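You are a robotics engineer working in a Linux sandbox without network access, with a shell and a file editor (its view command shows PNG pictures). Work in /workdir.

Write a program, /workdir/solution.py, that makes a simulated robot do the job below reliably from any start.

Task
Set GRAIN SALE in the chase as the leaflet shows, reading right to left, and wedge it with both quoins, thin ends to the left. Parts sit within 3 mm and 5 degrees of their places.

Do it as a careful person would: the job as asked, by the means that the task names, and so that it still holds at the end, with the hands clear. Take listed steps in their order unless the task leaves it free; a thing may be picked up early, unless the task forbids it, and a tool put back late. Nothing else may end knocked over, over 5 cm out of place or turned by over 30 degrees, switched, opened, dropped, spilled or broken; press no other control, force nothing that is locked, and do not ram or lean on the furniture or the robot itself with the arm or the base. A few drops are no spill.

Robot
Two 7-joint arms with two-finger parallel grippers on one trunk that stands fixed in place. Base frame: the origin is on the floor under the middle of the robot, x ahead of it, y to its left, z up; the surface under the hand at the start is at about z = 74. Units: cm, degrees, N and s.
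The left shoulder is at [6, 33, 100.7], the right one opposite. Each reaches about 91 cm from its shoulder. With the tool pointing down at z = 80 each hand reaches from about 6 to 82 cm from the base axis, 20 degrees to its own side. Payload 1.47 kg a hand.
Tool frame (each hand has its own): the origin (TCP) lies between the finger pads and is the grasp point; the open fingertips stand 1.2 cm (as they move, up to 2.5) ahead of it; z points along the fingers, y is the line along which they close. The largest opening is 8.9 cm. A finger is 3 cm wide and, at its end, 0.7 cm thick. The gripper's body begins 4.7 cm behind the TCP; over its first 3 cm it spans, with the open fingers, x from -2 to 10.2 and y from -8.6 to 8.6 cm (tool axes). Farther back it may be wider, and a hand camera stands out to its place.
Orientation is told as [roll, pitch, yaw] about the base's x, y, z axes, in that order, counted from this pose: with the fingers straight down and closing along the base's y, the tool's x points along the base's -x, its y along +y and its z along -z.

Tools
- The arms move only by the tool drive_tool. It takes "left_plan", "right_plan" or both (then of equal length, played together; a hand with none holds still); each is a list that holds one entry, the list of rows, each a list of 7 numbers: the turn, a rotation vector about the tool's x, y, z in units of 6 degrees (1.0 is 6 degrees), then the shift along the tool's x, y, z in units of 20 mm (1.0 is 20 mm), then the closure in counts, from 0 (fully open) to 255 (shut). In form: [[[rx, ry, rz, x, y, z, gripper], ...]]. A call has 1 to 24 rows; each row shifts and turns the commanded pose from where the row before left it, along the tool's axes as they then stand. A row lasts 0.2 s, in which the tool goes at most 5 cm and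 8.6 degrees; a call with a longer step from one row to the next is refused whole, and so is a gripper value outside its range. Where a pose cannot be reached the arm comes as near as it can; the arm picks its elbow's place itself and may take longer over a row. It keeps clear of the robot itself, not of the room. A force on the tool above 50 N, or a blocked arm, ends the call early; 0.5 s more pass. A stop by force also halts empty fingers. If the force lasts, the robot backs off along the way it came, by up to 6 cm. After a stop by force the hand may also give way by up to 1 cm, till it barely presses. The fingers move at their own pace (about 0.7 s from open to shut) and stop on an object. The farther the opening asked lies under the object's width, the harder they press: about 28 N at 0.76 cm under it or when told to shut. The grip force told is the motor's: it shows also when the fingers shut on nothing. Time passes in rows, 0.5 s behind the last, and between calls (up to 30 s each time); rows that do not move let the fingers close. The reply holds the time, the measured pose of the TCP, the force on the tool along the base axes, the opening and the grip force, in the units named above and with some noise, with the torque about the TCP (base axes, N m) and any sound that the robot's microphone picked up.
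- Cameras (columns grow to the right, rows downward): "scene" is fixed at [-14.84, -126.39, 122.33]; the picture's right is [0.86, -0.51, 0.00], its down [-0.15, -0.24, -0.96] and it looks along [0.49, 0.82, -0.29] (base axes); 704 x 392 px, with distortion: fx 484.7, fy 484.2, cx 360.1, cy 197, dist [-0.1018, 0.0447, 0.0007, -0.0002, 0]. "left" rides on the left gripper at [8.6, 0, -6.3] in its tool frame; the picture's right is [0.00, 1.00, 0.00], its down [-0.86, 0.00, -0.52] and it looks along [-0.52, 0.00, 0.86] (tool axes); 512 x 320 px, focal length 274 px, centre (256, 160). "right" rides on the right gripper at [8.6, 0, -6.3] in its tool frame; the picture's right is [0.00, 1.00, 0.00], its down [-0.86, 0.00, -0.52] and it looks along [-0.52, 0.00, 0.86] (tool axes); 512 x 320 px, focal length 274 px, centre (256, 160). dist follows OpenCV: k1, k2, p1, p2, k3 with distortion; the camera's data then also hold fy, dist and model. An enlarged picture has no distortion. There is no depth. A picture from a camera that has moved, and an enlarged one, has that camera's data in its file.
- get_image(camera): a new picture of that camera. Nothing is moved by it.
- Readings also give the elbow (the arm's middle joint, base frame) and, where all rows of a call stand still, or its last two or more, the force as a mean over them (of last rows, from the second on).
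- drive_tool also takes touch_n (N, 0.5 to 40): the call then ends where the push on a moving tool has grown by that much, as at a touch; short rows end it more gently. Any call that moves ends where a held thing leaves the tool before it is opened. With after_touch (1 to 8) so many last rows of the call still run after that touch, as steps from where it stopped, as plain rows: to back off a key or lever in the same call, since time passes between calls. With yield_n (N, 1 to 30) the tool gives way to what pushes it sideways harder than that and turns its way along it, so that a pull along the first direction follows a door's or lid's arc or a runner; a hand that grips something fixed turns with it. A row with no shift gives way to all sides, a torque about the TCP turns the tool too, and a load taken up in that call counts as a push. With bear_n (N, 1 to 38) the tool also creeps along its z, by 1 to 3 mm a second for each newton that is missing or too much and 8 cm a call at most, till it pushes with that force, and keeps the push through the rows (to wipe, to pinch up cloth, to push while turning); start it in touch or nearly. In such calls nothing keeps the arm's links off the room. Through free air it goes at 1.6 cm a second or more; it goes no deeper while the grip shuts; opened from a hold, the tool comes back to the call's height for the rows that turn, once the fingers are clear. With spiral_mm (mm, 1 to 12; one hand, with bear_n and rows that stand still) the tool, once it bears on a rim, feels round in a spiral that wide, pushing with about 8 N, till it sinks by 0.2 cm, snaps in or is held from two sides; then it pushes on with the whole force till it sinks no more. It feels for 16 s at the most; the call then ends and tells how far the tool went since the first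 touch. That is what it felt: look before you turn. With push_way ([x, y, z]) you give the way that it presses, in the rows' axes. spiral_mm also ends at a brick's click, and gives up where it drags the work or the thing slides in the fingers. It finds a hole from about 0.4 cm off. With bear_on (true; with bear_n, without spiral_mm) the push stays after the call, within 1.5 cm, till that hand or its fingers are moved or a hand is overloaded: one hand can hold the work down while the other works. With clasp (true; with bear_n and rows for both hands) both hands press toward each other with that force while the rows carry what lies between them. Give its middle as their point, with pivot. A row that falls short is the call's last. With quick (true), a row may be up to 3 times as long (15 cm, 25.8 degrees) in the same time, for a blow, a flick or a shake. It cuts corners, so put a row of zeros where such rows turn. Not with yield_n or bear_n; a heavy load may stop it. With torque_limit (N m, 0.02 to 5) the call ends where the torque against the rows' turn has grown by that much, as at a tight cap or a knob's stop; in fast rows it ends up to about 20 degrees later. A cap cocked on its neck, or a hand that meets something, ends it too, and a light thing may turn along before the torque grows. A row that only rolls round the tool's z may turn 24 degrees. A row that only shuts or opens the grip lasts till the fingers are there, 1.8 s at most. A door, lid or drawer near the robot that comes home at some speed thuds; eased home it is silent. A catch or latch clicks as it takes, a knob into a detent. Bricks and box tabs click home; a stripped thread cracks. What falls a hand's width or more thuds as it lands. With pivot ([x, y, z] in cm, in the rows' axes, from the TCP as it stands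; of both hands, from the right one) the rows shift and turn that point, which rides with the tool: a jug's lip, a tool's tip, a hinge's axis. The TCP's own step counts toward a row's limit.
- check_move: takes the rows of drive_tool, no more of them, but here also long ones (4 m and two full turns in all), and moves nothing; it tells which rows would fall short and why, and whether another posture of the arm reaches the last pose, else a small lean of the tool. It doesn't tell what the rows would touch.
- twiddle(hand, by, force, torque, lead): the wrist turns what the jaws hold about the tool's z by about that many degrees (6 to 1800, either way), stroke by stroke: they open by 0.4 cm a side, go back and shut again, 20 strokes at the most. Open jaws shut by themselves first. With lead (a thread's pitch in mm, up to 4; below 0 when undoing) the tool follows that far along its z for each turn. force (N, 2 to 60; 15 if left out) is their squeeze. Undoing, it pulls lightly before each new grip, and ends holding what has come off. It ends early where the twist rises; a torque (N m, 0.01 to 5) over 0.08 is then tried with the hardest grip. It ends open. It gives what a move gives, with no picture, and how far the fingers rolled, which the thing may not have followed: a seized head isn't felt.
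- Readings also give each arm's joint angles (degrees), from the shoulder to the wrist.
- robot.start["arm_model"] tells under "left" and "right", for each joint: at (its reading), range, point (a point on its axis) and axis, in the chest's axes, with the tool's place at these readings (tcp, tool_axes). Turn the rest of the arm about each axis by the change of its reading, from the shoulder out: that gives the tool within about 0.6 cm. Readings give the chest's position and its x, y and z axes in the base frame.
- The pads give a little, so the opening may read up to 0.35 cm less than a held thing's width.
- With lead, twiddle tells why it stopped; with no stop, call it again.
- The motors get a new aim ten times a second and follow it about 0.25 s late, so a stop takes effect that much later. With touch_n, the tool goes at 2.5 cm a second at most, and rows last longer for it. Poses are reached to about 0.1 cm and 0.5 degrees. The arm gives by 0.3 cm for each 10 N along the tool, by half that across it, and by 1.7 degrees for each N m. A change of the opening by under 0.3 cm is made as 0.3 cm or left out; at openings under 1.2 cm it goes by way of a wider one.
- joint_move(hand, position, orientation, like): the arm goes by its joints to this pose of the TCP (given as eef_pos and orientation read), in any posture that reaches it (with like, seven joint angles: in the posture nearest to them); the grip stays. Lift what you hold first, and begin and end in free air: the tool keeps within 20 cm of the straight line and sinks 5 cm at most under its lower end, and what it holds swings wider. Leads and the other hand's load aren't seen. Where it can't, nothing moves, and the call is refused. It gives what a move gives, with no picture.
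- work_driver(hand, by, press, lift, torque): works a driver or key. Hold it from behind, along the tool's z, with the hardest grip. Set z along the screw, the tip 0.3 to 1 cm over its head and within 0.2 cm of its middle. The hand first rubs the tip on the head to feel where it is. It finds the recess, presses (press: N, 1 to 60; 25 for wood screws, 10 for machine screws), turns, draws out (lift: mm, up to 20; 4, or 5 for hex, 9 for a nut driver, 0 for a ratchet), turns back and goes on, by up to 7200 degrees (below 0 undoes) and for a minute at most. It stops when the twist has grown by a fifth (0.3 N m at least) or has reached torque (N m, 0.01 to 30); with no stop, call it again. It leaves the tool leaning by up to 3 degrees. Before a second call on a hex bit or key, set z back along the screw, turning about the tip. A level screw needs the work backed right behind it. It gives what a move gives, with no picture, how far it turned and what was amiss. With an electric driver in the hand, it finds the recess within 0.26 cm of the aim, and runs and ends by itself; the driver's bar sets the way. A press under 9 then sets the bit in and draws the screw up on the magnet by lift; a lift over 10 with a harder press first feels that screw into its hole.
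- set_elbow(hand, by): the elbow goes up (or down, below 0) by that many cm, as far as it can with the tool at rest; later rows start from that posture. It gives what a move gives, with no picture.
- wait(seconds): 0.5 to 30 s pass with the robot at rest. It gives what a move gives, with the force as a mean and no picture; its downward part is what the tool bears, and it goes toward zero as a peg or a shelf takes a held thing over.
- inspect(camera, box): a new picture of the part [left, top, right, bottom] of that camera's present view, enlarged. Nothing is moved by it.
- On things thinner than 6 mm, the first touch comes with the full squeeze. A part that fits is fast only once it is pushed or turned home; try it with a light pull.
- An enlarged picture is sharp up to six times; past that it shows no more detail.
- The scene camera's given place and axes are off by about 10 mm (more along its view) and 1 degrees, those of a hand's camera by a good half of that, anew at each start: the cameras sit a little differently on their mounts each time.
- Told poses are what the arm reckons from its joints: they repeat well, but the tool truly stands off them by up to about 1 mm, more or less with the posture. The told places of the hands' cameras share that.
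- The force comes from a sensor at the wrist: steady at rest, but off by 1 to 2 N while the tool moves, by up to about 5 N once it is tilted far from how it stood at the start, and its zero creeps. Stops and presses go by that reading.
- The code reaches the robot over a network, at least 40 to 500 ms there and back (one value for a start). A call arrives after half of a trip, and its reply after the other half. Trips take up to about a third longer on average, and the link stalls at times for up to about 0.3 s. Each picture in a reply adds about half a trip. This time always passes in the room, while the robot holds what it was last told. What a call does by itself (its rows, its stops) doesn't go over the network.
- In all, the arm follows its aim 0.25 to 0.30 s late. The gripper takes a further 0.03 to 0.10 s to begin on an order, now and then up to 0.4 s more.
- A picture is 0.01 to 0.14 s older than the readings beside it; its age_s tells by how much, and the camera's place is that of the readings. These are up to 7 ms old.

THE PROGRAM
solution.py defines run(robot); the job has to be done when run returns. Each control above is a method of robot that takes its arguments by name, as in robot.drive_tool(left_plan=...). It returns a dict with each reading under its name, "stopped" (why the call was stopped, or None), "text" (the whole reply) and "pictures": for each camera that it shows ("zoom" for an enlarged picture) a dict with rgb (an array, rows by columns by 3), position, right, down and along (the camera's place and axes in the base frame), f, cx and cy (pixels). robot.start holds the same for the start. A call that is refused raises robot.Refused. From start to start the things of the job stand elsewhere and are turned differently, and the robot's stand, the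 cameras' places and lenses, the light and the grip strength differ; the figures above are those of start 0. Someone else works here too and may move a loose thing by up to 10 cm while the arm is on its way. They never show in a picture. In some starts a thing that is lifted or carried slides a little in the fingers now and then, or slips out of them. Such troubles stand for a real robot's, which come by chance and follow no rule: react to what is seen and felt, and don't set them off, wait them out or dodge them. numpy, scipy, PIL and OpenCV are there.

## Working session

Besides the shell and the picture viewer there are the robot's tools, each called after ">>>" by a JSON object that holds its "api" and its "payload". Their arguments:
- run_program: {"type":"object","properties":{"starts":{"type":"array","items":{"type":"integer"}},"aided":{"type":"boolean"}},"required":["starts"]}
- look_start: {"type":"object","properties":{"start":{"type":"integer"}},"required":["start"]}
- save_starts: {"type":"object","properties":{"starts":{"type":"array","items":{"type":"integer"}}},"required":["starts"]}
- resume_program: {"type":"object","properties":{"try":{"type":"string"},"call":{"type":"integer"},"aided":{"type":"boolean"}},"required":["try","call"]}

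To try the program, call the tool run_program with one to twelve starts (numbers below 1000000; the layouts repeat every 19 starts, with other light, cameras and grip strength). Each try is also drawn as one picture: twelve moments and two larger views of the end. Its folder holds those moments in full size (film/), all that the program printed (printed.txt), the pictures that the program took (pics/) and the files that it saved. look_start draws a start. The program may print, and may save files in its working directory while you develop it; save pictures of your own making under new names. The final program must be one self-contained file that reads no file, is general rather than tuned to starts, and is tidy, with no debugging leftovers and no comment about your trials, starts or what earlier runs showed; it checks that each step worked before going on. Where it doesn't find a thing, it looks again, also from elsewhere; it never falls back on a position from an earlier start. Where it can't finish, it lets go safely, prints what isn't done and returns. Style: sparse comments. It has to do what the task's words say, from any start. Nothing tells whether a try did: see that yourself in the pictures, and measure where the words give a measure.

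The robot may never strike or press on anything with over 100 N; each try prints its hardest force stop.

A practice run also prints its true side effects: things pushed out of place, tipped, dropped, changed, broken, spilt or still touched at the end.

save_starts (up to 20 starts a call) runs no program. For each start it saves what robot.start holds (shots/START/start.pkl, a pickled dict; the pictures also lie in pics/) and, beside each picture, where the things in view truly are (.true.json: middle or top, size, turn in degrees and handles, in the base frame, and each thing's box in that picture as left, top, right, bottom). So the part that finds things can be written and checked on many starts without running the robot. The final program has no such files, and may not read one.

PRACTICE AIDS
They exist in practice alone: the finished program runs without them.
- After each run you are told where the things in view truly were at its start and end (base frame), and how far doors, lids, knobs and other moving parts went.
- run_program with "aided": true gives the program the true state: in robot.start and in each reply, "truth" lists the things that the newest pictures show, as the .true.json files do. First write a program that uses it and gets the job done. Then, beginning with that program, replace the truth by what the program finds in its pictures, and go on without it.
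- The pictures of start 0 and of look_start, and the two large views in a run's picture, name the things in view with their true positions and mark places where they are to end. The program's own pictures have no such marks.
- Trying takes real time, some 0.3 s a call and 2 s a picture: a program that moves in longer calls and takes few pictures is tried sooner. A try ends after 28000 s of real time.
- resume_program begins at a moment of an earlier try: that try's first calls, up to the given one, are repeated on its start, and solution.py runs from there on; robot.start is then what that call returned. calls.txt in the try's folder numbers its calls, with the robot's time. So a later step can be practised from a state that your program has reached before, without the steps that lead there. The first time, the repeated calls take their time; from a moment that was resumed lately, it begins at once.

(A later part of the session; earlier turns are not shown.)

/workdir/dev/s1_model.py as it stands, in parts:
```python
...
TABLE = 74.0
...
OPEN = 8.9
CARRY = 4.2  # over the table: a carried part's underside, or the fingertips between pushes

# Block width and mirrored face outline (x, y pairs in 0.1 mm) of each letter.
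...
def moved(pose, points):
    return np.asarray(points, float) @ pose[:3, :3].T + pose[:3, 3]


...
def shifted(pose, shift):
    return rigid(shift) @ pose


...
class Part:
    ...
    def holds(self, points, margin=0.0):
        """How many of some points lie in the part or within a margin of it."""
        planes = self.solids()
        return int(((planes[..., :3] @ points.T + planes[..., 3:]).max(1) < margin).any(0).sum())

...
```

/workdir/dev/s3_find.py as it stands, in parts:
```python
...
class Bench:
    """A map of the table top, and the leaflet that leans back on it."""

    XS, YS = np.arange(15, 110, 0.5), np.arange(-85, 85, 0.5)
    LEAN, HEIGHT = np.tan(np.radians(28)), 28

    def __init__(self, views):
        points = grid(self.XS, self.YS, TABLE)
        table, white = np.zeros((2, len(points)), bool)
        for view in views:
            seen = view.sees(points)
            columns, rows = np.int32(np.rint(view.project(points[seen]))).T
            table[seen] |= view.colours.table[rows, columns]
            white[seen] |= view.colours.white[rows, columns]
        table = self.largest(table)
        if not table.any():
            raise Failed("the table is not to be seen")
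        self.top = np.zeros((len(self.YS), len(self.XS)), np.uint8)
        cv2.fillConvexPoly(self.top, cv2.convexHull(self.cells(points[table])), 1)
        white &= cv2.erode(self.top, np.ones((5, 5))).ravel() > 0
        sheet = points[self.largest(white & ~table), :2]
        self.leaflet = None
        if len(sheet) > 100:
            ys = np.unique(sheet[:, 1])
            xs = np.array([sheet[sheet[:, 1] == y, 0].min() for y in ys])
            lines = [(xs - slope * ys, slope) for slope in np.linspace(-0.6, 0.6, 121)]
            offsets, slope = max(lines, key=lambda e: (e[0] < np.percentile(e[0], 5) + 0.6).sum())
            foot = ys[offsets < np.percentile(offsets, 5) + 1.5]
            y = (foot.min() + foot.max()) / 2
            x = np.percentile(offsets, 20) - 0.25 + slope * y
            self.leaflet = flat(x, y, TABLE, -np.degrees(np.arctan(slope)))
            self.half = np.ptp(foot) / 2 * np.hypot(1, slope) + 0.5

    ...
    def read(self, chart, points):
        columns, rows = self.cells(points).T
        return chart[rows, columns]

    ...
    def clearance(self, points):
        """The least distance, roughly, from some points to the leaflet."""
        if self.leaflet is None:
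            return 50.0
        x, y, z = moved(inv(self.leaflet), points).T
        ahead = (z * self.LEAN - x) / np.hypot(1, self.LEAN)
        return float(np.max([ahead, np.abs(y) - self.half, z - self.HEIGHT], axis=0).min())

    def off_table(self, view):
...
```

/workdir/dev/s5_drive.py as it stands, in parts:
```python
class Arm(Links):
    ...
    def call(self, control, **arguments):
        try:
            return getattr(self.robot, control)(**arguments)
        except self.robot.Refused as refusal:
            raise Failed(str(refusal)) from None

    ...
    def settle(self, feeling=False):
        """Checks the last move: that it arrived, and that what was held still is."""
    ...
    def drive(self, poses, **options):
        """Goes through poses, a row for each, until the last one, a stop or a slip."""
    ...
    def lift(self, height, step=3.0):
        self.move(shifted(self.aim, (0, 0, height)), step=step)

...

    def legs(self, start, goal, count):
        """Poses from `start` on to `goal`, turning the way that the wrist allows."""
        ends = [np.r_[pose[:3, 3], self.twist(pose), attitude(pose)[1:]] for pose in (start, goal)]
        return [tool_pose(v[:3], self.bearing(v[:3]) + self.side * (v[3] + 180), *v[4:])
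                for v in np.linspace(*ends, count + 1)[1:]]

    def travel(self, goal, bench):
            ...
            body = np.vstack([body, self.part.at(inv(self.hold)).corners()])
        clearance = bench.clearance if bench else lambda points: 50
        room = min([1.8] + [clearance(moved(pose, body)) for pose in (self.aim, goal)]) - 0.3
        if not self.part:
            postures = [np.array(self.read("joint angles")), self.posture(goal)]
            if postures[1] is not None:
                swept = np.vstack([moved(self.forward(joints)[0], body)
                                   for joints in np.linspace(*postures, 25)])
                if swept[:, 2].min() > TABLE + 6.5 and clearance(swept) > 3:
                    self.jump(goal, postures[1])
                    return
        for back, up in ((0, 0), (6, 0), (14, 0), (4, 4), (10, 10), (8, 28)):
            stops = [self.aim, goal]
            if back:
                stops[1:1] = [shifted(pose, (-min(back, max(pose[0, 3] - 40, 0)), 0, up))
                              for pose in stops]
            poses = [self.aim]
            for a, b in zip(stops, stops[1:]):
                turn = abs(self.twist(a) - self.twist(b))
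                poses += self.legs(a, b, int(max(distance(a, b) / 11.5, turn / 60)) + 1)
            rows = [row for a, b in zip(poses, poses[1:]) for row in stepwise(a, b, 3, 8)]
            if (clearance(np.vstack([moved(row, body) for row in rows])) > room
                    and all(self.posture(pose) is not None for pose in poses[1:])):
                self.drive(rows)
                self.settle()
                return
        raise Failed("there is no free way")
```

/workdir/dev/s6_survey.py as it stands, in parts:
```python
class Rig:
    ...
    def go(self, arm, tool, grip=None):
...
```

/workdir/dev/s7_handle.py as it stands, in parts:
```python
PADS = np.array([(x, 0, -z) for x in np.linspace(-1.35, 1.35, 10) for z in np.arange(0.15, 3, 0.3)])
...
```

```bash
cd /workdir; cat dev/s6_survey.py dev/s7_handle.py
```

```text
class Rig:
    """The two arms, of which one works while the other is parked."""

    def __init__(self, robot):
        self.arms = [Arm(robot, "left"), Arm(robot, "right")]
        self.busy = list(self.arms)
        self.bench = None

    def park(self, arm):
        arm.travel(tool_pose((30, arm.side * 48, 104), arm.side * 90), self.bench)
        self.busy.remove(arm)

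    def go(self, arm, tool, grip=None):
        for other in [other for other in self.busy if other is not arm]:
            self.park(other)
        self.busy = [arm]
        if angle(arm.aim, tool) > 20 or distance(arm.aim, tool) > 12:
            if grip is not None and grip < arm.grip:
                arm.move(arm.aim, grip)
            arm.travel(tool, self.bench)
            if grip in (None, arm.grip):
                return
        arm.move(tool, grip, 2.0)

    def rise(self, arm):
        points = moved(arm.aim, hand_points(arm.read("gripper_width")))
        if arm.part:
            points = np.vstack([points, arm.held().corners()])
        gap = TABLE + CARRY - points[:, 2].min()
        if gap > 0.1:
            arm.lift(gap, 1.0)

    def effort(self, arm, tools, opening=OPEN):
        """How awkward some poses are for an arm; infinite where one cannot be taken."""
        worst, hand = 0.0, hand_points(opening)
        for tool in tools:
            room = self.bench.clearance(moved(tool, hand)) if self.bench else 50
            joints = arm.posture(tool) if room > 0.3 and arm.side * tool[1, 3] > -28 else None
            if joints is None or joints[3] < 27 or abs(joints[6]) > 171:
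                return np.inf
            worst = max(worst, max(50 - joints[3], 0) / 5 + max(joints[3] - 168, 0) / 2
                        + max(3 - room, 0) * 2)
        return worst

    def handy(self, choices, opening=OPEN):
        """The arm and poses of the easiest of some (arm, poses, drawback) choices, or None."""
        costs = [self.effort(arm, tools, opening) + drawback + 3 * (arm not in self.busy)
                 + abs(arm.twist(tools[0]) - arm.twist(arm.aim)) / 100
                 for arm, tools, drawback in choices]
        return choices[int(np.argmin(costs))][:2] if np.isfinite(min(costs)) else None

    def look_from(self, choices):
        """A view from the handiest of some choices, or None."""
        choice = self.handy(choices)
        if choice is None:
            return None
        arm, (tool,) = choice
        self.go(arm, tool, OPEN)
        return arm.look()

    def gaze(self, point, reach, yaws=range(0, 360, 45), tilts=(31, 15, 0, 50)):
        """A view of a point from `reach` cm; at a tilt of 31 the camera looks straight down."""
        choices = []
        for arm, yaw, tilt in product(self.arms, yaws, tilts):
            tool = tool_pose((0, 0, 0), yaw, tilt)
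            camera = tool @ arm.mount
            eye = point - reach * unit(camera[:3, 2] - 0.12 * camera[:3, 1])
            drawback = abs(tilt - tilts[0]) / 10
            choices.append((arm, [shifted(tool, eye - camera[:3, 3])], drawback))
        return self.look_from(choices)

    def overview(self, arm, x=60, z=110, ys=(50, 30, 10)):
        views = [self.look_from([(arm, [tool_pose((x - back, arm.side * y, z), arm.side * 90, 31)],
                                  back * 10) for back in (0, 5, 10)]) for y in ys]
        return [view for view in views if view]

    def survey(self, *place):
        arms = sorted(self.arms, key=lambda arm: arm not in self.busy)
        return [view for arm in arms for view in self.overview(arm, *place)]


class Survey(Rig):
    """Keeps track of the chase and of the parts: loose, placed, held or lost."""

    def __init__(self, robot, names):
        super().__init__(robot)
        self.names, self.chase, self.anchor = names, None, None
        self.loose, self.placed, self.lost = [], [], []

    def things(self, without=None):
        return [part for part in self.loose + self.placed + [self.chase] if part is not without]

    def wanted(self, name):
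        parts = self.loose + self.placed + self.lost + [arm.part for arm in self.arms if arm.part]
        return self.names.count(name) > sum(part.name == name for part in parts)

    def prepare(self):
        views = {arm: self.overview(arm) for arm in self.arms}
        every = [view for arm in self.arms for view in views[arm]]
        self.bench = Bench(every)
        self.chase = find_chase(every) or self.seek_chase()
        for arm in self.arms[::-1]:
            self.tune(arm, views[arm])
        self.bench, self.anchor = Bench(every), self.chase.pose
        self.take_stock(every)
        for place in ((50, 104), (64, 102, (56, 40, 22, 4))):
            if any(map(self.wanted, self.names)):
                self.take_stock(self.survey(*place))

    def seek_chase(self):
        for x, z in ((55, 108), (46, 104)):
            for arm in sorted(self.arms, key=lambda arm: arm not in self.busy):
                chase = find_chase(self.overview(arm, x, z, (2, 16)))
                if chase:
                    return chase
        raise Failed("the chase is not to be seen")

    def move_chase(self, pose):
        for part in self.placed:
            part.pose = pose @ inv(self.chase.pose) @ part.pose
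        self.chase.pose = pose

    def match_chase(self, view, others=()):
        """Takes up the arm's small errors at a view; false where the chase has moved."""
        self.move_chase(self.anchor)
        pose, found, count = fit(view, self.chase, ways(0.6, 0.6, about_z=2),
                                 self.things(self.chase) + list(others))
        self.note("chase", inv(self.anchor) @ pose, found, count)
        if found > 0.45 and distance(pose, self.anchor) < 0.4 and angle(pose, self.anchor) < 1.2:
            self.move_chase(pose)
            return True
        return count < 50

    def fix_chase(self):
        """Finds the chase anew; returns a view of it from above."""
        for again in (False, True):
            if again:
                self.move_chase(self.seek_chase().pose)
            view = self.gaze(self.chase.middle(), 24)
            if view:
                pose, found, _ = fit(view, self.chase, ways(1, 1, about_z=3), self.things(self.chase))
                self.note("anchor", inv(self.anchor) @ pose, found)
                if found > 0.5:
                    if distance(pose, self.anchor) > 0.25 or angle(pose, self.anchor) > 0.6:
                        self.anchor = pose
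                    self.move_chase(pose)
                    return view
        raise Failed("the chase did not show clearly")

    def tune(self, arm, earlier):
        """Finds the camera's mount from views of the chase from all round."""
        middle = self.chase.middle()
        away = middle[:2] - arm.shoulder[:2]
        over = arm.shoulder[:2] + unit(away) * min(norm(away) - 3, 63)
        views = []
        for twist, aside, z in ((-140, 0, 93), (-50, 9, 95), (-50, -9, 95), (40, 0, 93),
                                (130, 0, 93), (130, 0, 86)):
            tool = tool_pose((*over, z), arm.bearing(middle) + arm.side * (twist + 180))
            tool = tool @ rigid((0, aside, 0))
            tools = [shifted(tool, (*-unit(away) * back, 0)) for back in (0, 4, 8, 12)]
            for tool in [tool for tool in tools if self.effort(arm, [tool]) < 4][:1]:
                self.go(arm, tool)
                views.append(arm.look())
        edges = moved(self.chase.pose, self.chase.shape.samples[:, :3])
        near = [view for view in views + earlier if view.sees(edges).mean() > 0.4]
        mount, pose, found = calibrate(near, self.chase) if len(near) > 2 else (None, None, 0)
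        if found < 0.55:
            raise Failed("the chase did not show clearly")
        arm.mount, self.chase.pose = mount, pose
        for view in earlier:
            view.pose = view.tool @ mount

    def take_stock(self, views):
        """Follows the loose parts that some views show, and adds those still wanted."""
        found = []
        for view in views:
            self.loose = [part for part in self.loose
                          if view.share(view.colours.table, part.core()) < 0.6]
            skip = self.bench.off_table(view) | view.cover(self.chase.corners())
            found += find_parts(view, skip, [self.chase])
        for part in distinct(found):
            there = [old for old in self.loose if old.holds(part.core())]
            same = [old for old in there if old.name == part.name]
            if same:
                same[0].pose = part.pose
            elif self.wanted(part.name) and all(old.score < part.score for old in there):
                self.loose = [old for old in self.loose if old not in there] + [part]

    def spot(self, arm, part):
        """Takes a close look at a loose part; false where it is not there."""
        view, others = arm.look(), self.things(part)
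        if part.name in ("N", "red quoin", "green quoin") and judge(view, part, others).score > 0.6:
            view = arm.enlarge(part.at(part.pose @ np.diag([1.7, 1.7, 1, 1])).corners())
        found = [judge(view, part.at(part.pose @ flat(0, 0, 0, yaw)), others)
                 for yaw in ((0,) if part.name in SYMMETRIC else (0, 180))]
        best = max(found, key=lambda guess: guess.score)
        self.note("spot", part.name, inv(part.pose) @ best.pose, *[f.score for f in found])
        if best.score > 0.65:
            part.pose = best.pose
        return best.score > 0.65

    def miss(self, part):
        """Looks round for a part that is not where it was seen."""
        self.loose.remove(part)
        self.take_stock([view for view in [self.gaze(part.middle(), 32)] if view])
        if self.wanted(part.name):
            self.lost.append(part)

    def clues(self, view, part):
        return Clues(view, part.name, self.things(part), self.bench)

    def circle(self, point, wide):
        """Views of a point from above and, aslant, from four sides."""
        near = point + np.reshape(np.meshgrid(*[(-1, 1)] * 3), (3, -1)).T * (3.5, 3.5, 2)
        sides = [(range(0, 360, 45), (31, 15))]
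        sides += [((yaw, yaw + 25, yaw - 25), (-12, 0, 12)) for yaw in (0, 90, 180, 270)]
        views = []
        for yaws, tilts in sides:
            if self.gaze(point, 27 if wide else 21, yaws, tilts):
                views.append(self.busy[0].view if wide else self.busy[0].enlarge(near))
        return views

    def hunt(self):
        """Finds one of the lost parts; returns it, and the ways that it may lie, the best first."""
        part = self.lost[0]
        for search in (lambda: [self.gaze(part.middle() * (1, 1, 0) + (0, 0, TABLE), 32)],
                       self.survey, lambda: self.survey(50, 104)):
            views = [view for view in search() if view]
            self.take_stock(views)
            leads = [lead for view in views for lead in self.clues(view, part).leads()]
            leads.sort(key=lambda lead: norm(lead[1] - part.middle()) / 20 - np.log(lead[0]))
            tried, best = [], (0.0,)
            for _, point in leads:
                if best[0] < 1.25 and len(tried) < 3 and all(norm(point - p) > 4 for p in tried):
                    tried.append(point)
                    views = self.circle(point, any(lost.shape.long for lost in self.lost))
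                    for lost in self.lost if len(views) > 1 else ():
                        guesses = self.examine(lost, point, views)
                        if guesses[0].score > best[0]:
                            best = guesses[0].score, lost, guesses
            if best[0] > 0.9:
                _, part, guesses = best
                part.pose, part.score = guesses[0].pose, guesses[0].score
                return part, guesses
        raise Failed("it is not to be seen")

    def examine(self, part, point, views):
        """Ways for a part to lie near a point, each scored up to 2 by its colours and edges."""
        clues = [self.clues(view, part) for view in views]
        guesses = [locate(clues, part, point)]
        if guesses[0].lies_on(TABLE) or guesses[0].lies_on(TABLE + FLOOR):
            guesses = lookalikes(guesses[0])
        guesses = [refit(views, guess, self.things(part)) for guess in guesses]
        for guess in guesses:
            guess.score += np.mean([clue.score(guess.pose[None]) for clue in clues])
            guess.score += 0.015 * guess.pose[2, 2]
        guesses.sort(key=lambda guess: -guess.score)
        self.note("guesses", part.name, point, len(views), guesses[0].pose, *[f"{g.pose[2, :3].round(1)}{g.score:.2f}" for g in guesses[:4]])
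        return guesses

    def note(self, *what):
        pass


PADS = np.array([(x, 0, -z) for x in np.linspace(-1.35, 1.35, 10) for z in np.arange(0.15, 3, 0.3)])
LEANS = list(product((0, 8, -10, 16, -18, 24, 32, 40, 48), (0, 12, -12, 24, -24)))


def grasps(part, leans=LEANS, asides=None):
    """(grasp, width) for the ways to get hold of a part as it lies, the plainest first.

    leans: the hand's tilts and rolls. asides: shifts from the part's middle toward the camera.
    """
    rest, own = part.rest(), part.at(np.eye(4))
    if asides is None:
        asides = (0.4, 3, -3, 6, -6) if part.shape.long else (0, 0.9, -0.9)
    options = []
    for yaw in (0, 90, 180, 270):
        frame = inv(rest) @ flat(0, 0, 0, yaw)
        points = moved(inv(frame), part.shape.samples[:, :3])
        for aside in asides:
            x = (points[:, 0].min() + points[:, 0].max()) / 2 - aside
            near = points[np.abs(points[:, 0] - x) < 1.5]
            if len(near) < 4 or np.ptp(near[:, 1]) > 6:
                continue
            width, top = np.ptp(near[:, 1]), near[:, 2].max()
            for tilt, roll in leans:
                sines = np.abs(np.sin(np.radians((tilt, roll))))
                low = max(min(0.4, top / 4) + sines @ (1.5, width / 2 + 1), top - 2.5)
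                for z in [low] + [z for z in (top - 1.1, top - 0.75, top - 0.5) if z > low + 0.2]:
                    tips = frame @ tool_pose((x, near[:, 1].min() + width / 2, z), 0, tilt, roll)
                    slope = np.degrees(np.arccos(np.clip(-part.pose[2, :3] @ tips[:3, 2], -1, 1)))
                    cost = slope + 1.5 * abs(roll) + 4 * abs(aside) + 10 * (z - low)
                    options.append((cost, tips, width))
    for _, tips, width in sorted(options, key=lambda option: option[0]):
        if own.holds(moved(tips, PADS)) >= 7:
            yield tips @ rigid((0, 0, -tip_length(width))), width


def breadth(part, tool):
    """How wide a part is between the pads of a hand."""
    x, y, _ = moved(inv(tool) @ part.pose, part.shape.samples[:, :3]).T
    return np.ptp(y[np.abs(x) < 1.5]) if (np.abs(x) < 1.5).any() else 0.0


class Handling(Survey):
    """Takes parts up, sets them down, and stands up those that fell."""

    def __init__(self, robot, names):
        super().__init__(robot, names)
        self.balked = []

    def approach(self, arm, tool):
        """Where the hand looks from before it grasps at `tool`."""
        return shifted(tool, (*unit(arm.shoulder - tool[:3, 3])[:2], 8))

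    def taking(self, arm, part, tool, width):
        """The effort of a grasp at `tool`; infinite where it has just failed or has no room."""
        if any(distance(tool, other) < 1 and angle(tool, other) < 30 for other in self.balked):
            return np.inf
        opening = min(width + 1.2, OPEN)
        hand = moved(tool, np.vstack([finger_points(width, opening), hand_points(opening)]))
        if hand[:, 2].min() < TABLE + 0.1 or any(
                other.holds(hand, 0.15) for other in self.things(part)
                if distance(other.pose, tool) < 10 + other.shape.size.max()):
            return np.inf
        effort = self.effort(arm, [tool, shifted(tool, (0, 0, CARRY))], opening)
        if effort == np.inf:
            return effort
        return max(effort, self.effort(arm, [self.approach(arm, tool)]))

    def free_places(self, part, pose, apart=0.0):
        """Places with room on the table for a part turned like `pose`, the best first."""
        shape, start = part.shape, part.middle()
        pose = shifted(pose, -moved(pose, shape.middle) * (1, 1, 0))
        pose[2, 3] -= moved(pose, shape.corners)[:, 2].min()
        spots = grid(np.arange(30, 75, 2), np.arange(-54, 55, 2), TABLE)
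        spots = spots[norm(spots[:, :2] - start[:2], axis=1) >= apart]
        stretch = np.min([norm(spots[:, :2] - arm.shoulder[:2], axis=1) for arm in self.arms], 0)
        far = (norm(spots - start, axis=1) + 0.7 * norm(spots - self.chase.middle(), axis=1)
               + 0.8 * (stretch - 58).clip(0))
        chart, options = self.bench.room(self.things(part)), []
        for yaw in range(0, 360, 45):
            outline = moved(flat(0, 0, 0, yaw) @ pose, shape.samples[::4, :3])
            room = self.bench.read(chart, (spots[:, None] + outline).reshape(-1, 3))
            room = room.reshape(len(spots), -1).min(1)
            costs = far - 6 * room.clip(0, 4) + abs(wrap(yaw)) / 45
            options += [(costs[i], yaw, i) for i in np.flatnonzero(room > 1.4)]
        return (flat(*spots[i], yaw) @ pose for _, yaw, i in sorted(options))

    def stage(self, arm, part, hold, width, places, good=lambda pose: True):
        """The first good one of some places where a grasp can set a part down, or None."""
        within = (pose for pose in places if self.taking(arm, part, pose @ hold, width) < 2)
        return next(filter(good, islice(within, 1200)), None)

    def relay(self, part, moves, good=lambda pose: True, apart=0.0):
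        """(arm, grasp, width, place) for the first move that can be made, or None.

        A move is a grasp, its width, and how the part is to be turned when it is set down.
        """
        moves, arms = list(moves), sorted(self.arms, key=lambda arm: arm not in self.busy)
        starts = ((arm, *move) for limits in ((0, 3), (3, 20)) for move in moves for arm in arms
                  if limits[0] <= self.taking(arm, part, part.pose @ move[0], move[1]) < limits[1])
        for arm, hold, width, pose in islice(starts, 24):
            place = self.stage(arm, part, hold, width, self.free_places(part, pose, apart), good)
            if place is not None:
                return arm, hold, width, place
        return None

    def close_round(self, arm, part, hold, width):
        """Brings the fingers down round a part and grips; true where the width is right."""
        tool = part.pose @ hold
        up = unit((0, 0, 1) - tool[2, 1] * tool[:3, 1])
        tips = moved(tool, finger_points(width, width + 1.2))[:, 2].min()
        arm.move(shifted(tool, up * (part.corners()[:, 2].max() + 0.6 - tips)), width + 1.2)
        self.balked.append(tool)
        arm.lower(tool)
        return arm.close_on(width)

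    def take(self, arm, part, hold, width):
        held = self.close_round(arm, part, hold, width)
        if held and part in self.loose:
            offset = self.clues(arm.look(), part).offset(part, (part.pose @ hold)[:3, 0])
            self.note("offset", offset)
            held = abs(offset) < 0.55
        if not held:
            raise Failed("it is not where it was seen")
        (self.loose if part in self.loose else self.lost).remove(part)
        arm.part, arm.hold, self.balked = part, hold, []
        arm.lift(max(TABLE + CARRY - part.corners()[:, 2].min(), 2), 1.0)

    def put_down(self, arm, pose, sure):
        """Sets the held part on the table; unless it is sure to stand so, it counts as lost."""
        part, tool = arm.part, pose @ arm.hold
        self.go(arm, shifted(tool, (0, 0, CARRY)))
        arm.feel(shifted(tool, (0, 0, -0.4)), 4, 0.8)
        self.note("down", arm.aim[2, 3] - tool[2, 3])
        part.pose = pose
        (self.loose if sure and distance(arm.aim, tool) < 0.7 else self.lost).append(part)
        arm.release(1.2)
        arm.lift(7)

    def set_aside(self, arm):
        part = arm.part
        places = chain([part.pose] * bool(part.stands_on(TABLE)), self.free_places(part, part.laid()))
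        place = self.stage(arm, part, arm.hold, arm.held_width, places)
        if place is None:
            raise Failed("there is no room to set it down")
        self.put_down(arm, place, part.stands_on(TABLE))

    def carry(self, part, arm, hold, width, place):
        self.go(arm, self.approach(arm, part.pose @ hold), OPEN)
        self.take(arm, part, hold, width)
        self.put_down(arm, place, False)

    def gauge(self, part, guesses):
        """Tells by its width in the fingers on which face a nearly square part lies."""
        for (hold, width), arm in product(grasps(part), self.busy + self.arms):
            tool = part.pose @ hold
            widths = np.array([breadth(guess, tool) for guess in guesses])
            if width < 3 and self.taking(arm, part, tool, width) < 6:
                if np.ptp(widths) > 0.05:
                    self.go(arm, self.approach(arm, tool), OPEN)
                    self.close_round(arm, part, hold, widths.max())
                    misses = np.abs(widths - arm.held_width)
                    part.pose = guesses[np.argmax([g.score for g in guesses] - 4 * misses)].pose
                    self.balked.pop()
                    self.note("gauge", arm.held_width, widths, part.pose[2, :3])
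                    arm.release(1.2)
                    self.rise(arm)
                return

    def tip_up(self, part):
        """Turns a short part by 80 degrees toward upright and lets it topple the rest."""
        moves = []
        for start, end in ((-22, 58), (58, -22)):
            for hold, width in grasps(part, [(start, 0)], np.linspace(-1.6, 1.6, 9)):
                turned = part.pose @ hold @ rigid(turn=(0, end - start, 0)) @ inv(hold)
                tips = moved(turned @ hold, finger_points(width, width))[:, 2].min()
                if (turned[2, 2] > part.pose[2, 2] + 0.5
                        and tips > part.at(turned).corners()[:, 2].min() + 0.3):
                    moves.append((hold, width, turned))
        move = self.relay(part, moves)
        if move:
            self.carry(part, *move)
        return bool(move)

    def meeting(self, giver, taker, gift, receipt):
        """Poses in which two hands, leaning apart, hold a part together, or None."""
        choices = []
        for x, y, yaw, roll in product((38, 46), range(-20, 21, 10), (0, 180), (45, -45)):
            first = tool_pose((x, y, TABLE + 10), yaw, 0, roll)
            second = first @ inv(gift) @ receipt
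            if giver.side * first[1, 2] < 0 and second[2, 2] < -0.6:
                cost = (self.effort(giver, [first], 4) + abs(y) / 20
                        + self.effort(taker, [second, second @ rigid((0, 0, -10))], 4)
                        + max(16 - distance(first, self.chase.pose), 0) / 4)
                choices.append((cost, first, second))
        best = min(choices, key=lambda choice: choice[0], default=[np.inf])
        return best[1:] if best[0] < np.inf else None

    def hand_over(self, part):
        """Gives a long part a quarter turn toward upright by passing it from hand to hand."""
        rests = [rest for rest in part.shape.rests if abs(rest[2, :3] @ part.pose[2, :3]) < 0.2
                 and part.at(rest).corners()[:, 2].max() < 6]
        goal = part.at(shifted(max(rests, key=lambda rest: rest[2, 2]), (0, 0, TABLE)))
        for (gift, width), (receipt, span), (giver, taker) in product(
                grasps(part, [(0, 0), (16, 0)], [3.0]), list(grasps(goal, [(0, 0)], [3.0]))[:2],
                (self.arms, self.arms[::-1])):
            if gift[:3, 0] @ receipt[:3, 0] > 0 or self.taking(giver, part, part.pose @ gift, width) > 6:
                continue
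            poses = self.meeting(giver, taker, gift, receipt)
            place = poses and self.stage(taker, part, receipt, span, self.free_places(part, goal.pose))
            if place is not None:
                break
        else:
            return False
        self.go(giver, self.approach(giver, part.pose @ gift), OPEN)
        self.take(giver, part, gift, width)
        self.go(giver, poses[0])
        self.busy = [giver, taker]
        taker.move(taker.aim, span + 2.4)
        taker.travel(poses[1] @ rigid((0, 0, -10)), self.bench)
        met = not taker.feel(poses[1], 5, 0.16) and taker.close_on(span)
        if met:
            taker.part, taker.hold, part.pose = part, receipt, place
        idle = giver if met else taker
        idle.release(2.0)
        idle.move(idle.aim @ rigid((0, 0, -10)))
        if not met:
            raise Failed("the other hand did not get hold of it")
        self.put_down(taker, place, False)
        return True

    def stand_up(self, part, guesses):
        """Takes a found part a step toward standing upright on the table."""
        if part.lies_on(TABLE) and part.name not in FACES:
            self.gauge(part, guesses)
        if part.stands_on(TABLE):
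            self.lost.remove(part)
            self.loose.append(part)
        elif not (part.lies_on(TABLE) and (self.hand_over if part.shape.long else self.tip_up)(part)):
            move = self.relay(part, [(*grip, part.laid()) for grip in grasps(part)], apart=5)
            if move is None:
                raise Failed("it lies where the fingers cannot get at it")
            self.carry(part, *move)
```

```bash
cd /workdir; cat dev/s8_job.py dev/z_dev.py
```

```text
LEFT, UP = np.array([-1.0, 0, 0]), np.array([0, 1.0, 0])
GAP, LOW = 0.75, 0.8  # a slanted part's left end: from what it is to meet, and over the floor


class Step:
    """A part's place in the chase, and how it is held and brought there.

    entry: where the part is let down, counted from its place.
    tips: the middle between the fingertips, in the part's frame. yaw: the hand's, on the part.
    ahead: a shift of the grasp toward the camera, which keeps a long part's end in view.
    """

    def __init__(self, name, place, method, entry, tips, width, yaw=0.0, ahead=0.0):
        self.name, self.method, self.width, self.tips = name, method, width, tips[2]
        self.shape, self.place = SHAPES[name], flat(*place, FLOOR)
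        self.entry = shifted(self.place, (*entry, 0))
        half = self.shape.size[0] / 2
        self.slanted = self.entry @ rigid((GAP - half, 0, LOW), (0, -4.4, 0)) @ flat(half, 0, 0)
        self.grasps = [grasp(tips, width, yaw + flip) @ rigid((ahead, 0, 0)) for flip in (0, 180)]
        self.part, self.seen, self.pushes, self.entries = None, False, 0, 0


def row(names, y):
    """Left to right; the fingers keep off the left neighbour, and the last part's off the wall."""
    x, steps = 1.7 - INNER_X, []
    for name in names:
        width, last = SHAPES[name].size[0], len(steps) == len(names) - 1
        tips = (max(1.8 - width / 2, 0), 0, 0.85 if last and name == "quad" else 0.7)
        steps.append(Step(name, (x + width / 2 + 0.02, y), "drop" if last else "slide",
                          (0.8, -1.9), tips, 5.0))
        x += width + 0.02
    return steps


def leaflet_steps():
    """The parts in the leaflet's order."""
    return [
        Step("long stick", (0, 7.35), "slant", (0, -1.7), (0, 0, 0.6), 1.7, ahead=0.9),
        Step("short stick", (-7.9, 1.15), "slide", (1.7, -0.8), (0, 0, 0.6), 1.7, 90),
        *row("NIARG", 4.0),
        Step("rule", (0.85, 1.1), "slant", (0, -1.9), (0, 0, 0.7), 0.8, ahead=0.2),
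        *row(["quad", *"ELAS", "quad"], -1.8),
        Step("foot stick", (0, -5.5), "slant", (0, -1.0), (0, 0.35, 0.9), 1.82, 2.3, ahead=0.9),
        Step("red quoin", (-4.2, -7.255), "wedge", (2.4, -0.5), (0, -1.15, 0.95), 4.0, 90),
        Step("green quoin", (3.6, -6.945), "wedge", (2.4, -0.6), (0, -0.9, 0.95), 4.0, 90),
    ]


class Job(Handling):
    def __init__(self, robot):
        self.steps = leaflet_steps()
        super().__init__(robot, [step.name for step in self.steps])
        self.ready = self.upset = self.disturbed = False

    # Fetching

    def settings(self, step):
        """The arms and grasps that can bring a part to its place, each with its effort."""
        poses = [step.entry, shifted(step.entry, (0, 0, CARRY - FLOOR))]
        poses += [shifted(step.slanted, (0, 0, 1.6))] * (step.method == "slant")
        choices = [(self.effort(arm, [self.chase.pose @ pose @ hold for pose in poses],
                                step.width + 0.6), arm, hold)
                   for arm in self.arms for hold in step.grasps]
        choices = [choice for choice in choices if np.isfinite(choice[0])]
        if not choices:
            raise Failed("its place is out of reach")
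        return choices

    def direct(self, step, part, settings, pose):
        """The best (cost, arm, pose, grasp) to bring a part at `pose` straight to its place."""
        choices = []
        for (cost, arm, hold), yaw in product(settings, (0, 180)[:1 + (part.name in SYMMETRIC)]):
            turned = pose @ flat(0, 0, 0, yaw)
            turn = arm.twist(turned @ hold) - arm.twist(self.chase.pose @ step.entry @ hold)
            cost += self.taking(arm, part, turned @ hold, step.width) + abs(turn) / 100
            choices.append((cost + 1.5 * (arm not in self.busy), arm, turned, hold))
        return min(choices, key=lambda choice: choice[0])

    def plan(self, step):
        """(part, arm, grasp, width, place): place is where to set the part down first, or None."""
        settings = self.settings(step)
        least = min(cost for cost, _, _ in settings)
        (cost, arm, pose, hold), part = min(
            [(self.direct(step, part, settings, part.pose), part)
             for part in self.loose if part.name == step.name], key=lambda entry: entry[0][0])
        if cost > least + 9:
            move = self.relay(part, [(*grip, part.pose) for grip in grasps(part)],
                              lambda place: self.direct(step, part, settings, place)[0] < least + 6)
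            if move:
                return (part, *move)
        if cost == np.inf:
            raise Failed("it is out of reach")
        part.pose = pose
        return part, arm, hold, step.width, None

    def bring(self, step):
        if not any(part.name == step.name for part in self.loose):
            self.lost.append(Part(step.name, self.chase.pose))
            return
        part, arm, hold, width, place = self.plan(step)
        before = part.pose
        self.go(arm, self.approach(arm, part.pose @ hold), OPEN)
        if not self.spot(arm, part):
            self.miss(part)
        elif distance(part.pose, before) < 1.0 and angle(part.pose, before) < 8:
            self.take(arm, part, hold, width)
            if place is None:
                self.set_in(arm, step)
            else:
                self.put_down(arm, place, True)

    # Setting

    def along(self, arm, shift):
        """The hand's aim, shifted along the chase's axes."""
        return shifted(arm.aim, self.chase.pose[:3, :3] @ shift)

    def holding_at(self, arm, pose, up=0.0):
        """The tool's pose for the held part to be at a pose in the chase, or so far above it."""
        return self.chase.pose @ shifted(pose, (0, 0, up)) @ arm.hold

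    def set_in(self, arm, step):
        self.go(arm, self.holding_at(arm, step.entry, CARRY - FLOOR))
        if not self.match_chase(arm.look(), [arm.held()]):
            raise Failed("the chase has moved")
        x, y = (step.entry - step.place)[:2, 3]
        if step.method == "slant":
            self.slant_in(arm, step)
        elif step.method == "wedge":
            self.drop_in(arm, step, UP, x * TAPER - y, step.tips - 0.1)
        elif step.method == "drop":
            self.drop_in(arm, step, LEFT, x, step.tips - 0.1 if step.name == "quad" else WALL - FLOOR)
        else:
            arm.move(self.holding_at(arm, step.entry, TYPE_HIGH + 0.3))
            arm.lower(self.holding_at(arm, step.entry, 0.12), 0.7)
            self.touch(arm, *((UP, -y) if step.name == "short stick" else (LEFT, x)))
        left = (x, 0, 0) if step.name == "short stick" or step.method == "wedge" else (0, y, 0)
        self.admit(step, arm.part, self.chase.pose @ shifted(step.place, left), False)
        step.pushes, step.entries = 0, step.entries + 1
        arm.release(0.55)
        self.rise(arm)

    def admit(self, step, part, pose, seen):
        part.pose, step.part, step.seen = pose, part, seen
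        self.placed.append(part)

    def touch(self, arm, way, gap):
        """Slides the held part on until it meets what stands `gap` cm ahead."""
        start = arm.aim
        touched = arm.feel(self.along(arm, way * (gap + 0.8)), 3, 1.3)
        self.note("touch", touched, round(distance(arm.aim, start) - gap, 2))
        if not touched:
            raise Failed("it did not meet its neighbour")

    def feel_wall(self, arm, tool):
        """Goes down on to the wall's top, which should be met at `tool`, and just clear again."""
        if not arm.feel(shifted(tool, (0, 0, -0.35)), 3, 0.8) or arm.aim[2, 3] > tool[2, 3] + 0.8:
            raise Failed("the chase's wall was not felt")
        self.note("wall", round(arm.aim[2, 3] - tool[2, 3], 2))
        arm.lift(0.09)

    def drop_in(self, arm, step, way, gap, depth):
        """Slides a part over the wall's top against its neighbour, then lets it down."""
        arm.move(self.holding_at(arm, step.entry, WALL - FLOOR + 1.2))
        self.feel_wall(arm, self.holding_at(arm, step.entry, WALL - FLOOR))
        self.touch(arm, way, gap)
        arm.move(self.along(arm, -0.07 * way))
        arm.lower(shifted(arm.aim, (0, 0, -depth)), 0.3, 4)

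    def slant_in(self, arm, step):
        """Puts a long part's left end against the wall, then lets the right end down."""
        arm.move(self.holding_at(arm, step.slanted, 1.6))
        arm.lower(self.holding_at(arm, step.slanted))
        self.touch(arm, LEFT, GAP)
        half = step.shape.size[0] / 2
        x = moved(inv(self.chase.pose) @ arm.held().pose, (-half, 0, 0))[0] + half - 0.03
        level = flat(x, step.entry[1, 3], FLOOR)
        arm.move(self.holding_at(arm, level, LOW), step=0.1, turn=0.6)
        self.note("level", np.array(arm.read("wrist_force")), np.array(arm.read("ft_torque")))
        if step.name != "foot stick":
            arm.lower(self.holding_at(arm, level, 0.1), 0.5)

    # Pushing home

    def push(self, tips, way, length, edgewise=False):
        """Pushes with the shut fingers from `tips` along `way`, both in the chase's frame.

        Fingers over the wall's top skim along it. False where they have no room.
        """
        yaw = np.degrees(np.arctan2(way[1], way[0])) + (0 if edgewise else 90)
        choices = []
        for arm, flip in product(self.arms, (0, 180)):
            tool = self.chase.pose @ grasp(tips, 0, yaw + flip)
            end = shifted(tool, self.chase.pose[:3, :3] @ way * length)
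            choices.append((arm, [shifted(tool, (0, 0, CARRY - tips[2])), tool, end], 0))
        fingers = moved(tool, finger_points(0, 0))
        choice = self.handy(choices, 0)
        if not choice or any(part.holds(fingers, -0.1) for part in self.placed):
            return False
        arm, (above, tool, end) = choice
        self.go(arm, above, 0)
        if tips[2] == WALL:
            self.feel_wall(arm, tool)
        else:
            arm.lower(tool)
        end[2, 3] = arm.aim[2, 3]
        touched = arm.feel(end, 4, 0.9)
        self.note("push", touched, round(distance(arm.aim, end), 2))
        arm.move(self.along(arm, -0.3 * way))
        self.rise(arm)
        return True

    def push_up(self, step, x, y):
        width, length = step.shape.size
        gap, end = step.place[1, 3] - y + 0.5, y - length / 2
        if step.name == "short stick":
            return self.push((x + 0.95, end - 1.5, FLOOR + 0.95), UP, gap + 0.86)
        if step.name == "long stick":
            return self.push((x, end - 1.7, FLOOR + 0.95), UP, gap + 1.06)
        if step.name == "rule":
            return self.push((x, end - 2.0, FLOOR + 0.3), UP, gap + 0.5, edgewise=True)
        if step.name == "foot stick":
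            return self.push((1.0, -INNER_Y - 0.2, WALL), UP, 2.25)
        if step.name == "quad":
            return self.push((x - width / 2 + 1.8, -INNER_Y - 0.2, WALL), UP, 3.96)
        return self.push((x + max(1.75 - width / 2, 0), end - 1.3, FLOOR + 1.65), UP, gap + 0.66)

    def push_left(self, step, x, y):
        gap, end = x - step.place[0, 3] + 0.5, x + step.shape.size[0] / 2
        if step.name in ("I", "quad"):
            return self.push((end + 2.0, y - 0.3, FLOOR + 0.3), LEFT, gap + 0.5, edgewise=True)
        if step.name == "short stick":
            return self.push((end + 1.7, y, FLOOR + 0.95), LEFT, gap + 1.06)
        return self.push((end + 1.3, y - 0.3, FLOOR + 1.65), LEFT, gap + 0.66)

    def drive_quoin(self, step, x, y):
        way = x - step.place[0, 3]
        return self.push((x + np.sign(way) * 3.3, y - 1.25, WALL), LEFT * np.sign(way), abs(way) + 0.66)

    def offset(self, step, pose=None):
        """How far a step's part is from its place: x, y and turn, in the chase's frame."""
        pose = inv(step.place) @ inv(self.chase.pose) @ (step.part.pose if pose is None else pose)
        return np.array([pose[0, 3], pose[1, 3], yaw_of(pose)])

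    def home(self, step):
        """Whether a part was seen in its place; all but the quoins cannot go past theirs."""
        if step.part is None or not step.seen:
            return False
        x, y, turn = self.offset(step)
        if step.method == "wedge":
            return abs(x) < 0.2 and abs(turn) < 3.5
        return x < 0.28 and y > -0.3 and abs(turn) < 3.5

    def seat(self, step):
        """Pushes a part toward its place, and looks."""
        x, y, _ = self.offset(step)
        if step.method == "wedge":
            push = self.drive_quoin
        elif step.method == "slide" and x > 0.25 and y > -0.5:
            push = self.push_left
        else:
            push = self.push_up
        step.pushes += 1
        if push(step, *(step.place[:2, 3] + (x, y))) or not step.seen:
            self.inspect(step)
        last = all(later.part is None for later in self.steps[self.steps.index(step) + 1:])
        if step.part and step.pushes == 4 and last and step.entries < 3 \
                and (np.abs(self.offset(step)) > (0.5, 0.6, 5)).any():
            self.lose(step)

    # Checking

    def measure(self, view, step, seeds):
        """Fits a placed part from some offsets; false where the view does not show it."""
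        others, found = self.things(step.part), []
        for x, y, yaw in seeds:
            part = step.part.at(self.chase.pose @ step.place @ flat(x, y, 0, yaw))
            part.pose, share, count = fit(view, part, ways(0.5, 0.5, about_z=3), others)
            looks = face_match(view, part) if part.name in FACES else top_match(view, part, others)
            part.score = (share + looks) / 2 * min(1, count / 25) * (looks > 0.5)
            found.append(part)
        best = max(found, key=lambda part: part.score)
        self.note("seen", step.name, best.score, self.offset(step, best.pose))
        if best.score > 0.6:
            step.part.pose, step.seen = best.pose, True
        return best.score > 0.6

    def inspect(self, step):
        """Looks closely for a part between where it was and its place."""
        x, y = step.place[:2, 3]
        before = self.offset(step)
        step.part.pose = self.chase.pose @ step.place
        for again in (False, True):
            if again:
                self.fix_chase()
            view = self.look_from([
                (arm, [self.chase.pose @ tool_pose((x * share, y * share, 12), yaw)], cost - share)
                for arm in self.arms for yaw, cost in ((90, 1), (270, 4), (0, 5), (180, 5))
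                for share in (1, 0.6)]) or self.fix_chase()
            if self.match_chase(view):
                break
        seeds = np.linspace(np.zeros(3), before, int(norm(before[:2]) / 0.7) + 2)
        if not self.measure(view, step, seeds):
            self.lose(step)

    def lose(self, step):
        self.placed.remove(step.part)
        self.lost.append(step.part)
        step.part = None

    def review(self):
        """Measures all that is in the chase."""
        view = self.fix_chase()
        steps = [step for step in self.steps if step.part]
        for step in [step for step in steps
                     if not (self.measure(view, step, [self.offset(step)]) and self.home(step))]:
            step.pushes = min(step.pushes, 2)
            self.inspect(step)
        self.disturbed = False

    # Mishaps

    def recover(self):
        """Frees the hands after a mishap."""
        for arm in self.busy:
            arm.halt()
            if self.chase and norm(arm.aim[:2, 3] - self.chase.middle()[:2]) < 24:
                self.disturbed = True
            if arm.slipped():
                self.lost.append(arm.held())
                arm.part = None
            with suppress(Failed):
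                if arm.part is None and arm.grip > 0:
                    arm.release(1.0)
            with suppress(Failed):
                self.rise(arm)
            arm.halt()
        for arm in [arm for arm in self.busy if arm.part]:
            self.set_aside(arm)
        self.upset = False

    def retrieve(self):
        """Finds a lost part; unless it stands before its place, it is brought to the table."""
        part, guesses = self.hunt()
        step = next(step for step in self.steps if step.name == part.name and step.part is None)
        earlier = self.steps[:self.steps.index(step)]
        if all(other.part for other in earlier) and step.pushes < 4:
            span = np.sort([np.zeros(2), (step.entry - step.place)[:2, 3]], axis=0)
            for guess in guesses:
                offset = self.offset(step, guess.pose)
                if guess.score > part.score - 0.1 and guess.stands_on(TABLE + FLOOR) \
                        and (np.abs(offset[:2] - offset[:2].clip(*span)) < 0.5).all() \
                        and abs(offset[2]) < 10:
                    self.lost.remove(part)
                    self.admit(step, part, guess.pose, True)
                    return
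        self.disturbed |= self.bench.read(self.bench.room([self.chase]), part.corners()).min() < 1
        self.stand_up(part, guesses)

    # The whole job

    def due(self):
        return [step for step in self.steps
                if step.part is None or (not self.home(step) and step.pushes < 4)]

    def advance(self):
        """Does the next thing that there is to do; false when there is none."""
        if self.upset:
            self.recover()
        elif not self.ready:
            self.prepare()
            self.ready = True
        elif self.lost:
            self.retrieve()
        elif self.disturbed:
            self.review()
        elif self.due():
            step = self.due()[0]
            (self.seat if step.part else self.bring)(step)
        else:
            return False
        return True

    def work(self):
        """Goes on until the job is done, or until it has long made no headway."""
        fewest, patience = np.inf, 0
        while True:
            if len(self.due()) < fewest:
                fewest, patience = len(self.due()), 60
            try:
                patience -= 1
                if not self.advance():
                    return
                trouble = "no headway was made"
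            except Failed as failure:
                self.note("RETRY", failure)
                self.upset, trouble = True, str(failure)
                patience -= 5
            if patience < 0:
                raise Failed(trouble)

    def stand_down(self):
        for attempt in range(3):
            try:
                if self.upset or attempt:
                    self.recover()
                for arm in list(self.busy):
                    self.park(arm)
                return
            except Failed as failure:
                print("The hands are not yet clear:", failure)


def run(robot):
    job = Job(robot)
    try:
        job.work()
        job.disturbed = True
        job.work()
    except Failed as failure:
        print("Stopped:", failure)
    finally:
        job.stand_down()
    undone = [step.name for step in job.steps if not job.home(step)]
    print("Not in place: " + ", ".join(undone) if undone else "The forme is set and wedged.")


# ---- development hooks ----
import pickle, traceback, time as _time
np.set_printoptions(precision=2, suppress=True, linewidth=170)
LOG, NOTES = [], []
def _fmt(v):
    if isinstance(v, np.ndarray) and v.shape == (4, 4): return f"{v[:3, 3]}{np.round(turn_of(v), 1)}"
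    if isinstance(v, (float, np.floating)): return f"{v:.2f}"
    return str(v)
def _note(self, *what):
    t = max(a.reading["time"] for a in self.arms)
    NOTES.append(f"{t:6.1f} p{len(LOG)} " + " ".join(map(_fmt, what)))
Survey.note = _note
_call = Arm.call
def _call2(self, control, **k):
    r = _call(self, control, **k)
    if control in ("get_image", "inspect"):
        p = dict(list(r["pictures"].values())[0]); m = self.measured(); ch = JOB.chase and JOB.chase.pose
        tags = [f.name for f in traceback.extract_stack(limit=8) if f.name not in ("_call2", "look", "g", "look_from", "<lambda>", "<listcomp>", "gaze", "fix_chase")]
        p.update(tag=tags[-1], hand=self.name, tcp=m[:3, 3], R=m[:3, :3], w=self.read("gripper_width"), mount=self.mount, chase=ch, t=self.reading["time"], table=self.view.table,
                 loose=[(q.name, q.pose) for q in JOB.loose], placed=[(q.name, inv(ch) @ q.pose) for q in JOB.placed], lost=[(q.name, q.pose) for q in JOB.lost],
                 carried=self.part and (self.part.name, self.hold), truth=r.get("truth"))
        LOG.append(p)
    return r
Arm.call = _call2
_init = Job.__init__
def _init2(self, robot):
    global JOB; JOB = self; _init(self, robot)
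Job.__init__ = _init2
def _wrap(cls, name, show):
    f = getattr(cls, name)
    def g(self, *a, **k):
        t = _time.process_time(); r = f(self, *a, **k); t = _time.process_time() - t
        s = show(self, a, r)
        if s: JOB.note(name, *s, *([f"cpu={t:.0f}"] if t > 3 else []))
        return r
    setattr(cls, name, g)
_wrap(Survey, "take_stock", lambda s, a, r: [len(s.loose), "wanted", [n for n in s.names if s.wanted(n)], "low", [f"{p.name}:{p.score:.2f}" for p in s.loose if p.score < .82]])
_wrap(Survey, "tune", lambda s, a, r: [a[0].name, s.chase.pose])
_wrap(Job, "plan", lambda s, a, r: [a[0].name, r[0].pose[:2, 3], r[1].name, attitude(r[0].pose @ r[2]).round(), None if r[4] is None else r[4][:2, 3]])
_wrap(Handling, "relay", lambda s, a, r: [a[0].name, r and (r[0].name, attitude(a[0].pose @ r[1]).round(), round(r[2], 2), r[3][:2, 3], attitude(r[3] @ r[1]).round())])
_wrap(Handling, "hand_over", lambda s, a, r: [r])
_wrap(Survey, "spot", lambda s, a, r: [] if r else ["MISSING"])
_wrap(Job, "lose", lambda s, a, r: ["LOST", a[0].name])
_wrap(Job, "push", lambda s, a, r: [] if r else ["NO ROOM"])
_wrap(Arm, "jump", lambda s, a, r: ["odd", s.read("joint angles")] if abs(s.read("joint angles")[2]) > 8 else [])
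_wrap(Arm, "travel", lambda s, a, r: ["drift", s.name, s.read("joint angles")] if abs(s.read("joint angles")[2]) > 15 else [])
_wrap(Arm, "close_on", lambda s, a, r: [a[0], s.held_width])
_creep = Arm.creep
def _creep2(self, goal, force, slow):
    f0 = np.array(self.read("wrist_force")); way = unit((goal - self.aim)[:3, 3])
    r = _creep(self, goal, force, slow)
    if r and distance(self.aim, goal) >= slow: JOB.note("early", force, distance(self.aim, goal), way, np.array(self.read("wrist_force")) - f0)
    return r
Arm.creep = _creep2
_finit = Failed.__init__
def _finit2(self, *a):
    _finit(self, *a); JOB.note("failed", "<".join(f.name for f in traceback.extract_stack(limit=9)[-2::-1] if f.name != "g"))
    if "short" in str(self) or "slipped" not in str(self) and traceback.extract_stack(limit=2)[0].name == "settle":
        for m in JOB.busy: JOB.note("short", m.name, (m.measured() - m.aim)[:3, 3], angle(m.aim, m.measured()), m.read("wrist_force"), m.read("joint angles"), m.reading["stopped"])
Failed.__init__ = _finit2
_main = run
def run(robot):
    try: _main(robot)
    except Exception:
        NOTES.append(traceback.format_exc()[-900:]); print("EXCEPTION")
    for s in JOB.steps:
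        if s.part: NOTES.append(f"final {s.name} {JOB.offset(s)}")
    open("notes.txt", "w").write("\n".join(NOTES) + "\n")
    pickle.dump((LOG, JOB.bench and dict(vars(JOB.bench))), open("log.pkl", "wb"))
    print(len(JOB.placed), "placed", sum("RETRY" in n for n in NOTES), "retries")
```

```bash
cd /workdir; rm -rf /tmp/dev_v4; cp -r dev /tmp/dev_v4; python3 - <<'EOF'
import re
def sub(f, a, b, n=1):
    s = open(f).read(); assert s.count(a) == n, (f, a, s.count(a)); open(f, "w").write(s.replace(a, b))
sub("dev/s1_model.py", "CARRY = 4.2  # over the table: a carried part's underside, or the fingertips between pushes\n",
    "CARRY, FREE = 4.2, 7.5  # over the table: a carried part's underside, and empty fingertips\n")
sub("dev/s5_drive.py", """                self.drive(rows)
                self.settle()
                return
""", """                self.drive(rows)
                self.settle()
                self.raise_elbow()
                return
""")
sub("dev/s5_drive.py", """    def legs(self, start, goal, count):""", """    def raise_elbow(self):
        if abs(self.read("joint angles")[2]) > 15:
            self.reading = self.call("set_elbow", hand=self.name, by=30)
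            self.settle()

    def legs(self, start, goal, count):""")
sub("dev/s5_drive.py", "if swept[:, 2].min() > TABLE + 6.5 and", "if swept[:, 2].min() > TABLE + FREE - 1 and")
sub("dev/s6_survey.py", """        gap = TABLE + CARRY - points[:, 2].min()
        if gap > 0.1:
            arm.lift(gap, 1.0)
""", """        gap = TABLE + (CARRY if arm.part else FREE) - points[:, 2].min()
        if gap > 0.1:
            arm.lift(gap, 1.0)
""")
sub("dev/s8_job.py", "choices.append((arm, [shifted(tool, (0, 0, CARRY - tips[2])), tool, end], 0))",
    "choices.append((arm, [shifted(tool, (0, 0, FREE - tips[2])), tool, end], 0))")
sub("dev/s8_job.py", """        self.go(arm, above, 0)
""", """        self.go(arm, above, 0)
        arm.lift(CARRY - FREE)
""")
sub("dev/s7_handle.py", """        if own.holds(moved(tips, PADS)) >= 7:
""", """        pads = [PADS + (0, side * (width / 2 - 0.3), 0) for side in (1, -1)]
        if all(own.holds(moved(tips, pad)) >= 7 for pad in pads):
""")
sub("dev/s3_find.py", """        self.leaflet = None
        if len(sheet) > 100:""", """        self.wall, self.leaflet = points[table, 0].max() + 0.5, None
        if len(sheet) > 100:""")
sub("dev/s3_find.py", """        \"\"\"The least distance, roughly, from some points to the leaflet.\"\"\"
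        if self.leaflet is None:
            return 50.0
""", """        \"\"\"The least distance, roughly, from some points to the leaflet or the room's wall.\"\"\"
        room = self.wall - points[:, 0].max()
        if self.leaflet is None:
            return room
""")
sub("dev/s3_find.py", """        return float(np.max([ahead, np.abs(y) - self.half, z - self.HEIGHT], axis=0).min())
""", """        return min(room, np.max([ahead, np.abs(y) - self.half, z - self.HEIGHT], axis=0).min())
""")
sub("dev/s3_find.py", '"""A map of the table top, and the leaflet that leans back on it."""', '"""A map of the table top, the wall behind it, and the leaflet that leans back on it."""')
sub("dev/s8_job.py", """        if step.method == "wedge":
            return abs(x) < 0.2 and abs(turn) < 3.5
        return x < 0.28 and y > -0.3 and abs(turn) < 3.5
""", """        if step.method == "wedge":
            return abs(x) < 0.2 and abs(y) < 0.45 and abs(turn) < 3.5
        return -0.6 < x < 0.28 and -0.3 < y < 0.6 and abs(turn) < 3.5
""")
sub("dev/s8_job.py", '"""Whether a part was seen in its place; all but the quoins cannot go past theirs."""', '"""Whether a part was seen in its place; walls and neighbours stop it left and above."""')
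EOF
cat dev/t11.py | head -60; ls shots | head -50; ls runs | tail -30
```

```text
# offline planner check on a logged run
import sys,pickle,time
exec(open('/workdir/solution.py').read())
class R: pass
for run_ in sys.argv[1:]:
    L,b=pickle.load(open(f'runs/{run_}/log.pkl','rb')); r=R(); r.start=pickle.load(open(f"shots/{int(run_.split('start')[1])%19}/start.pkl",'rb'))
    job=Job(r)
    def mk(p,mount):
        tool=np.eye(4); tool[:3,:3]=p['R']; tool[:3,3]=p['tcp']; return View(p,mount,tool,p['w'],job.arms[0].view.table)
    mounts={p['hand']:p['mount'] for p in L}
    V=[mk(p,mounts[p['hand']]) for p in L[:6]]
    job.bench=Bench(V); c=find_chase(V); job.chase=Part('chase',L[19]['chase']); print(run_,distance(c.pose,job.chase.pose),c.score)
    job.take_stock(V); print(NOTES[-1])
    for st in job.steps:
        if not any(p.name==st.name for p in job.loose): continue
        t=time.time()
        try: part,arm,hold,w,place=job.plan(st)
        except Failed as e: print(st.name,e,time.time()-t); continue
        if place is not None: print(NOTES[-2][10:],round(time.time()-t,1))
        job.loose.remove(part); job.busy=[arm]
0
1
10
11
12
13
14
15
16
17
18
2
3
4
5
6
7
8
9
009_start5
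010_start0
010_start14
010_start17
010_start2
010_start5
010_start8
011_start0
011_start14
011_start2
012_start10
012_start11
012_start12
012_start13
012_start16
012_start18
012_start3
012_start4
012_start6
012_start7
012_start9
013_start9
014_start11
015_start18
016_start11
017_start11
017_start12
017_start18
017_start5
017_start9
```

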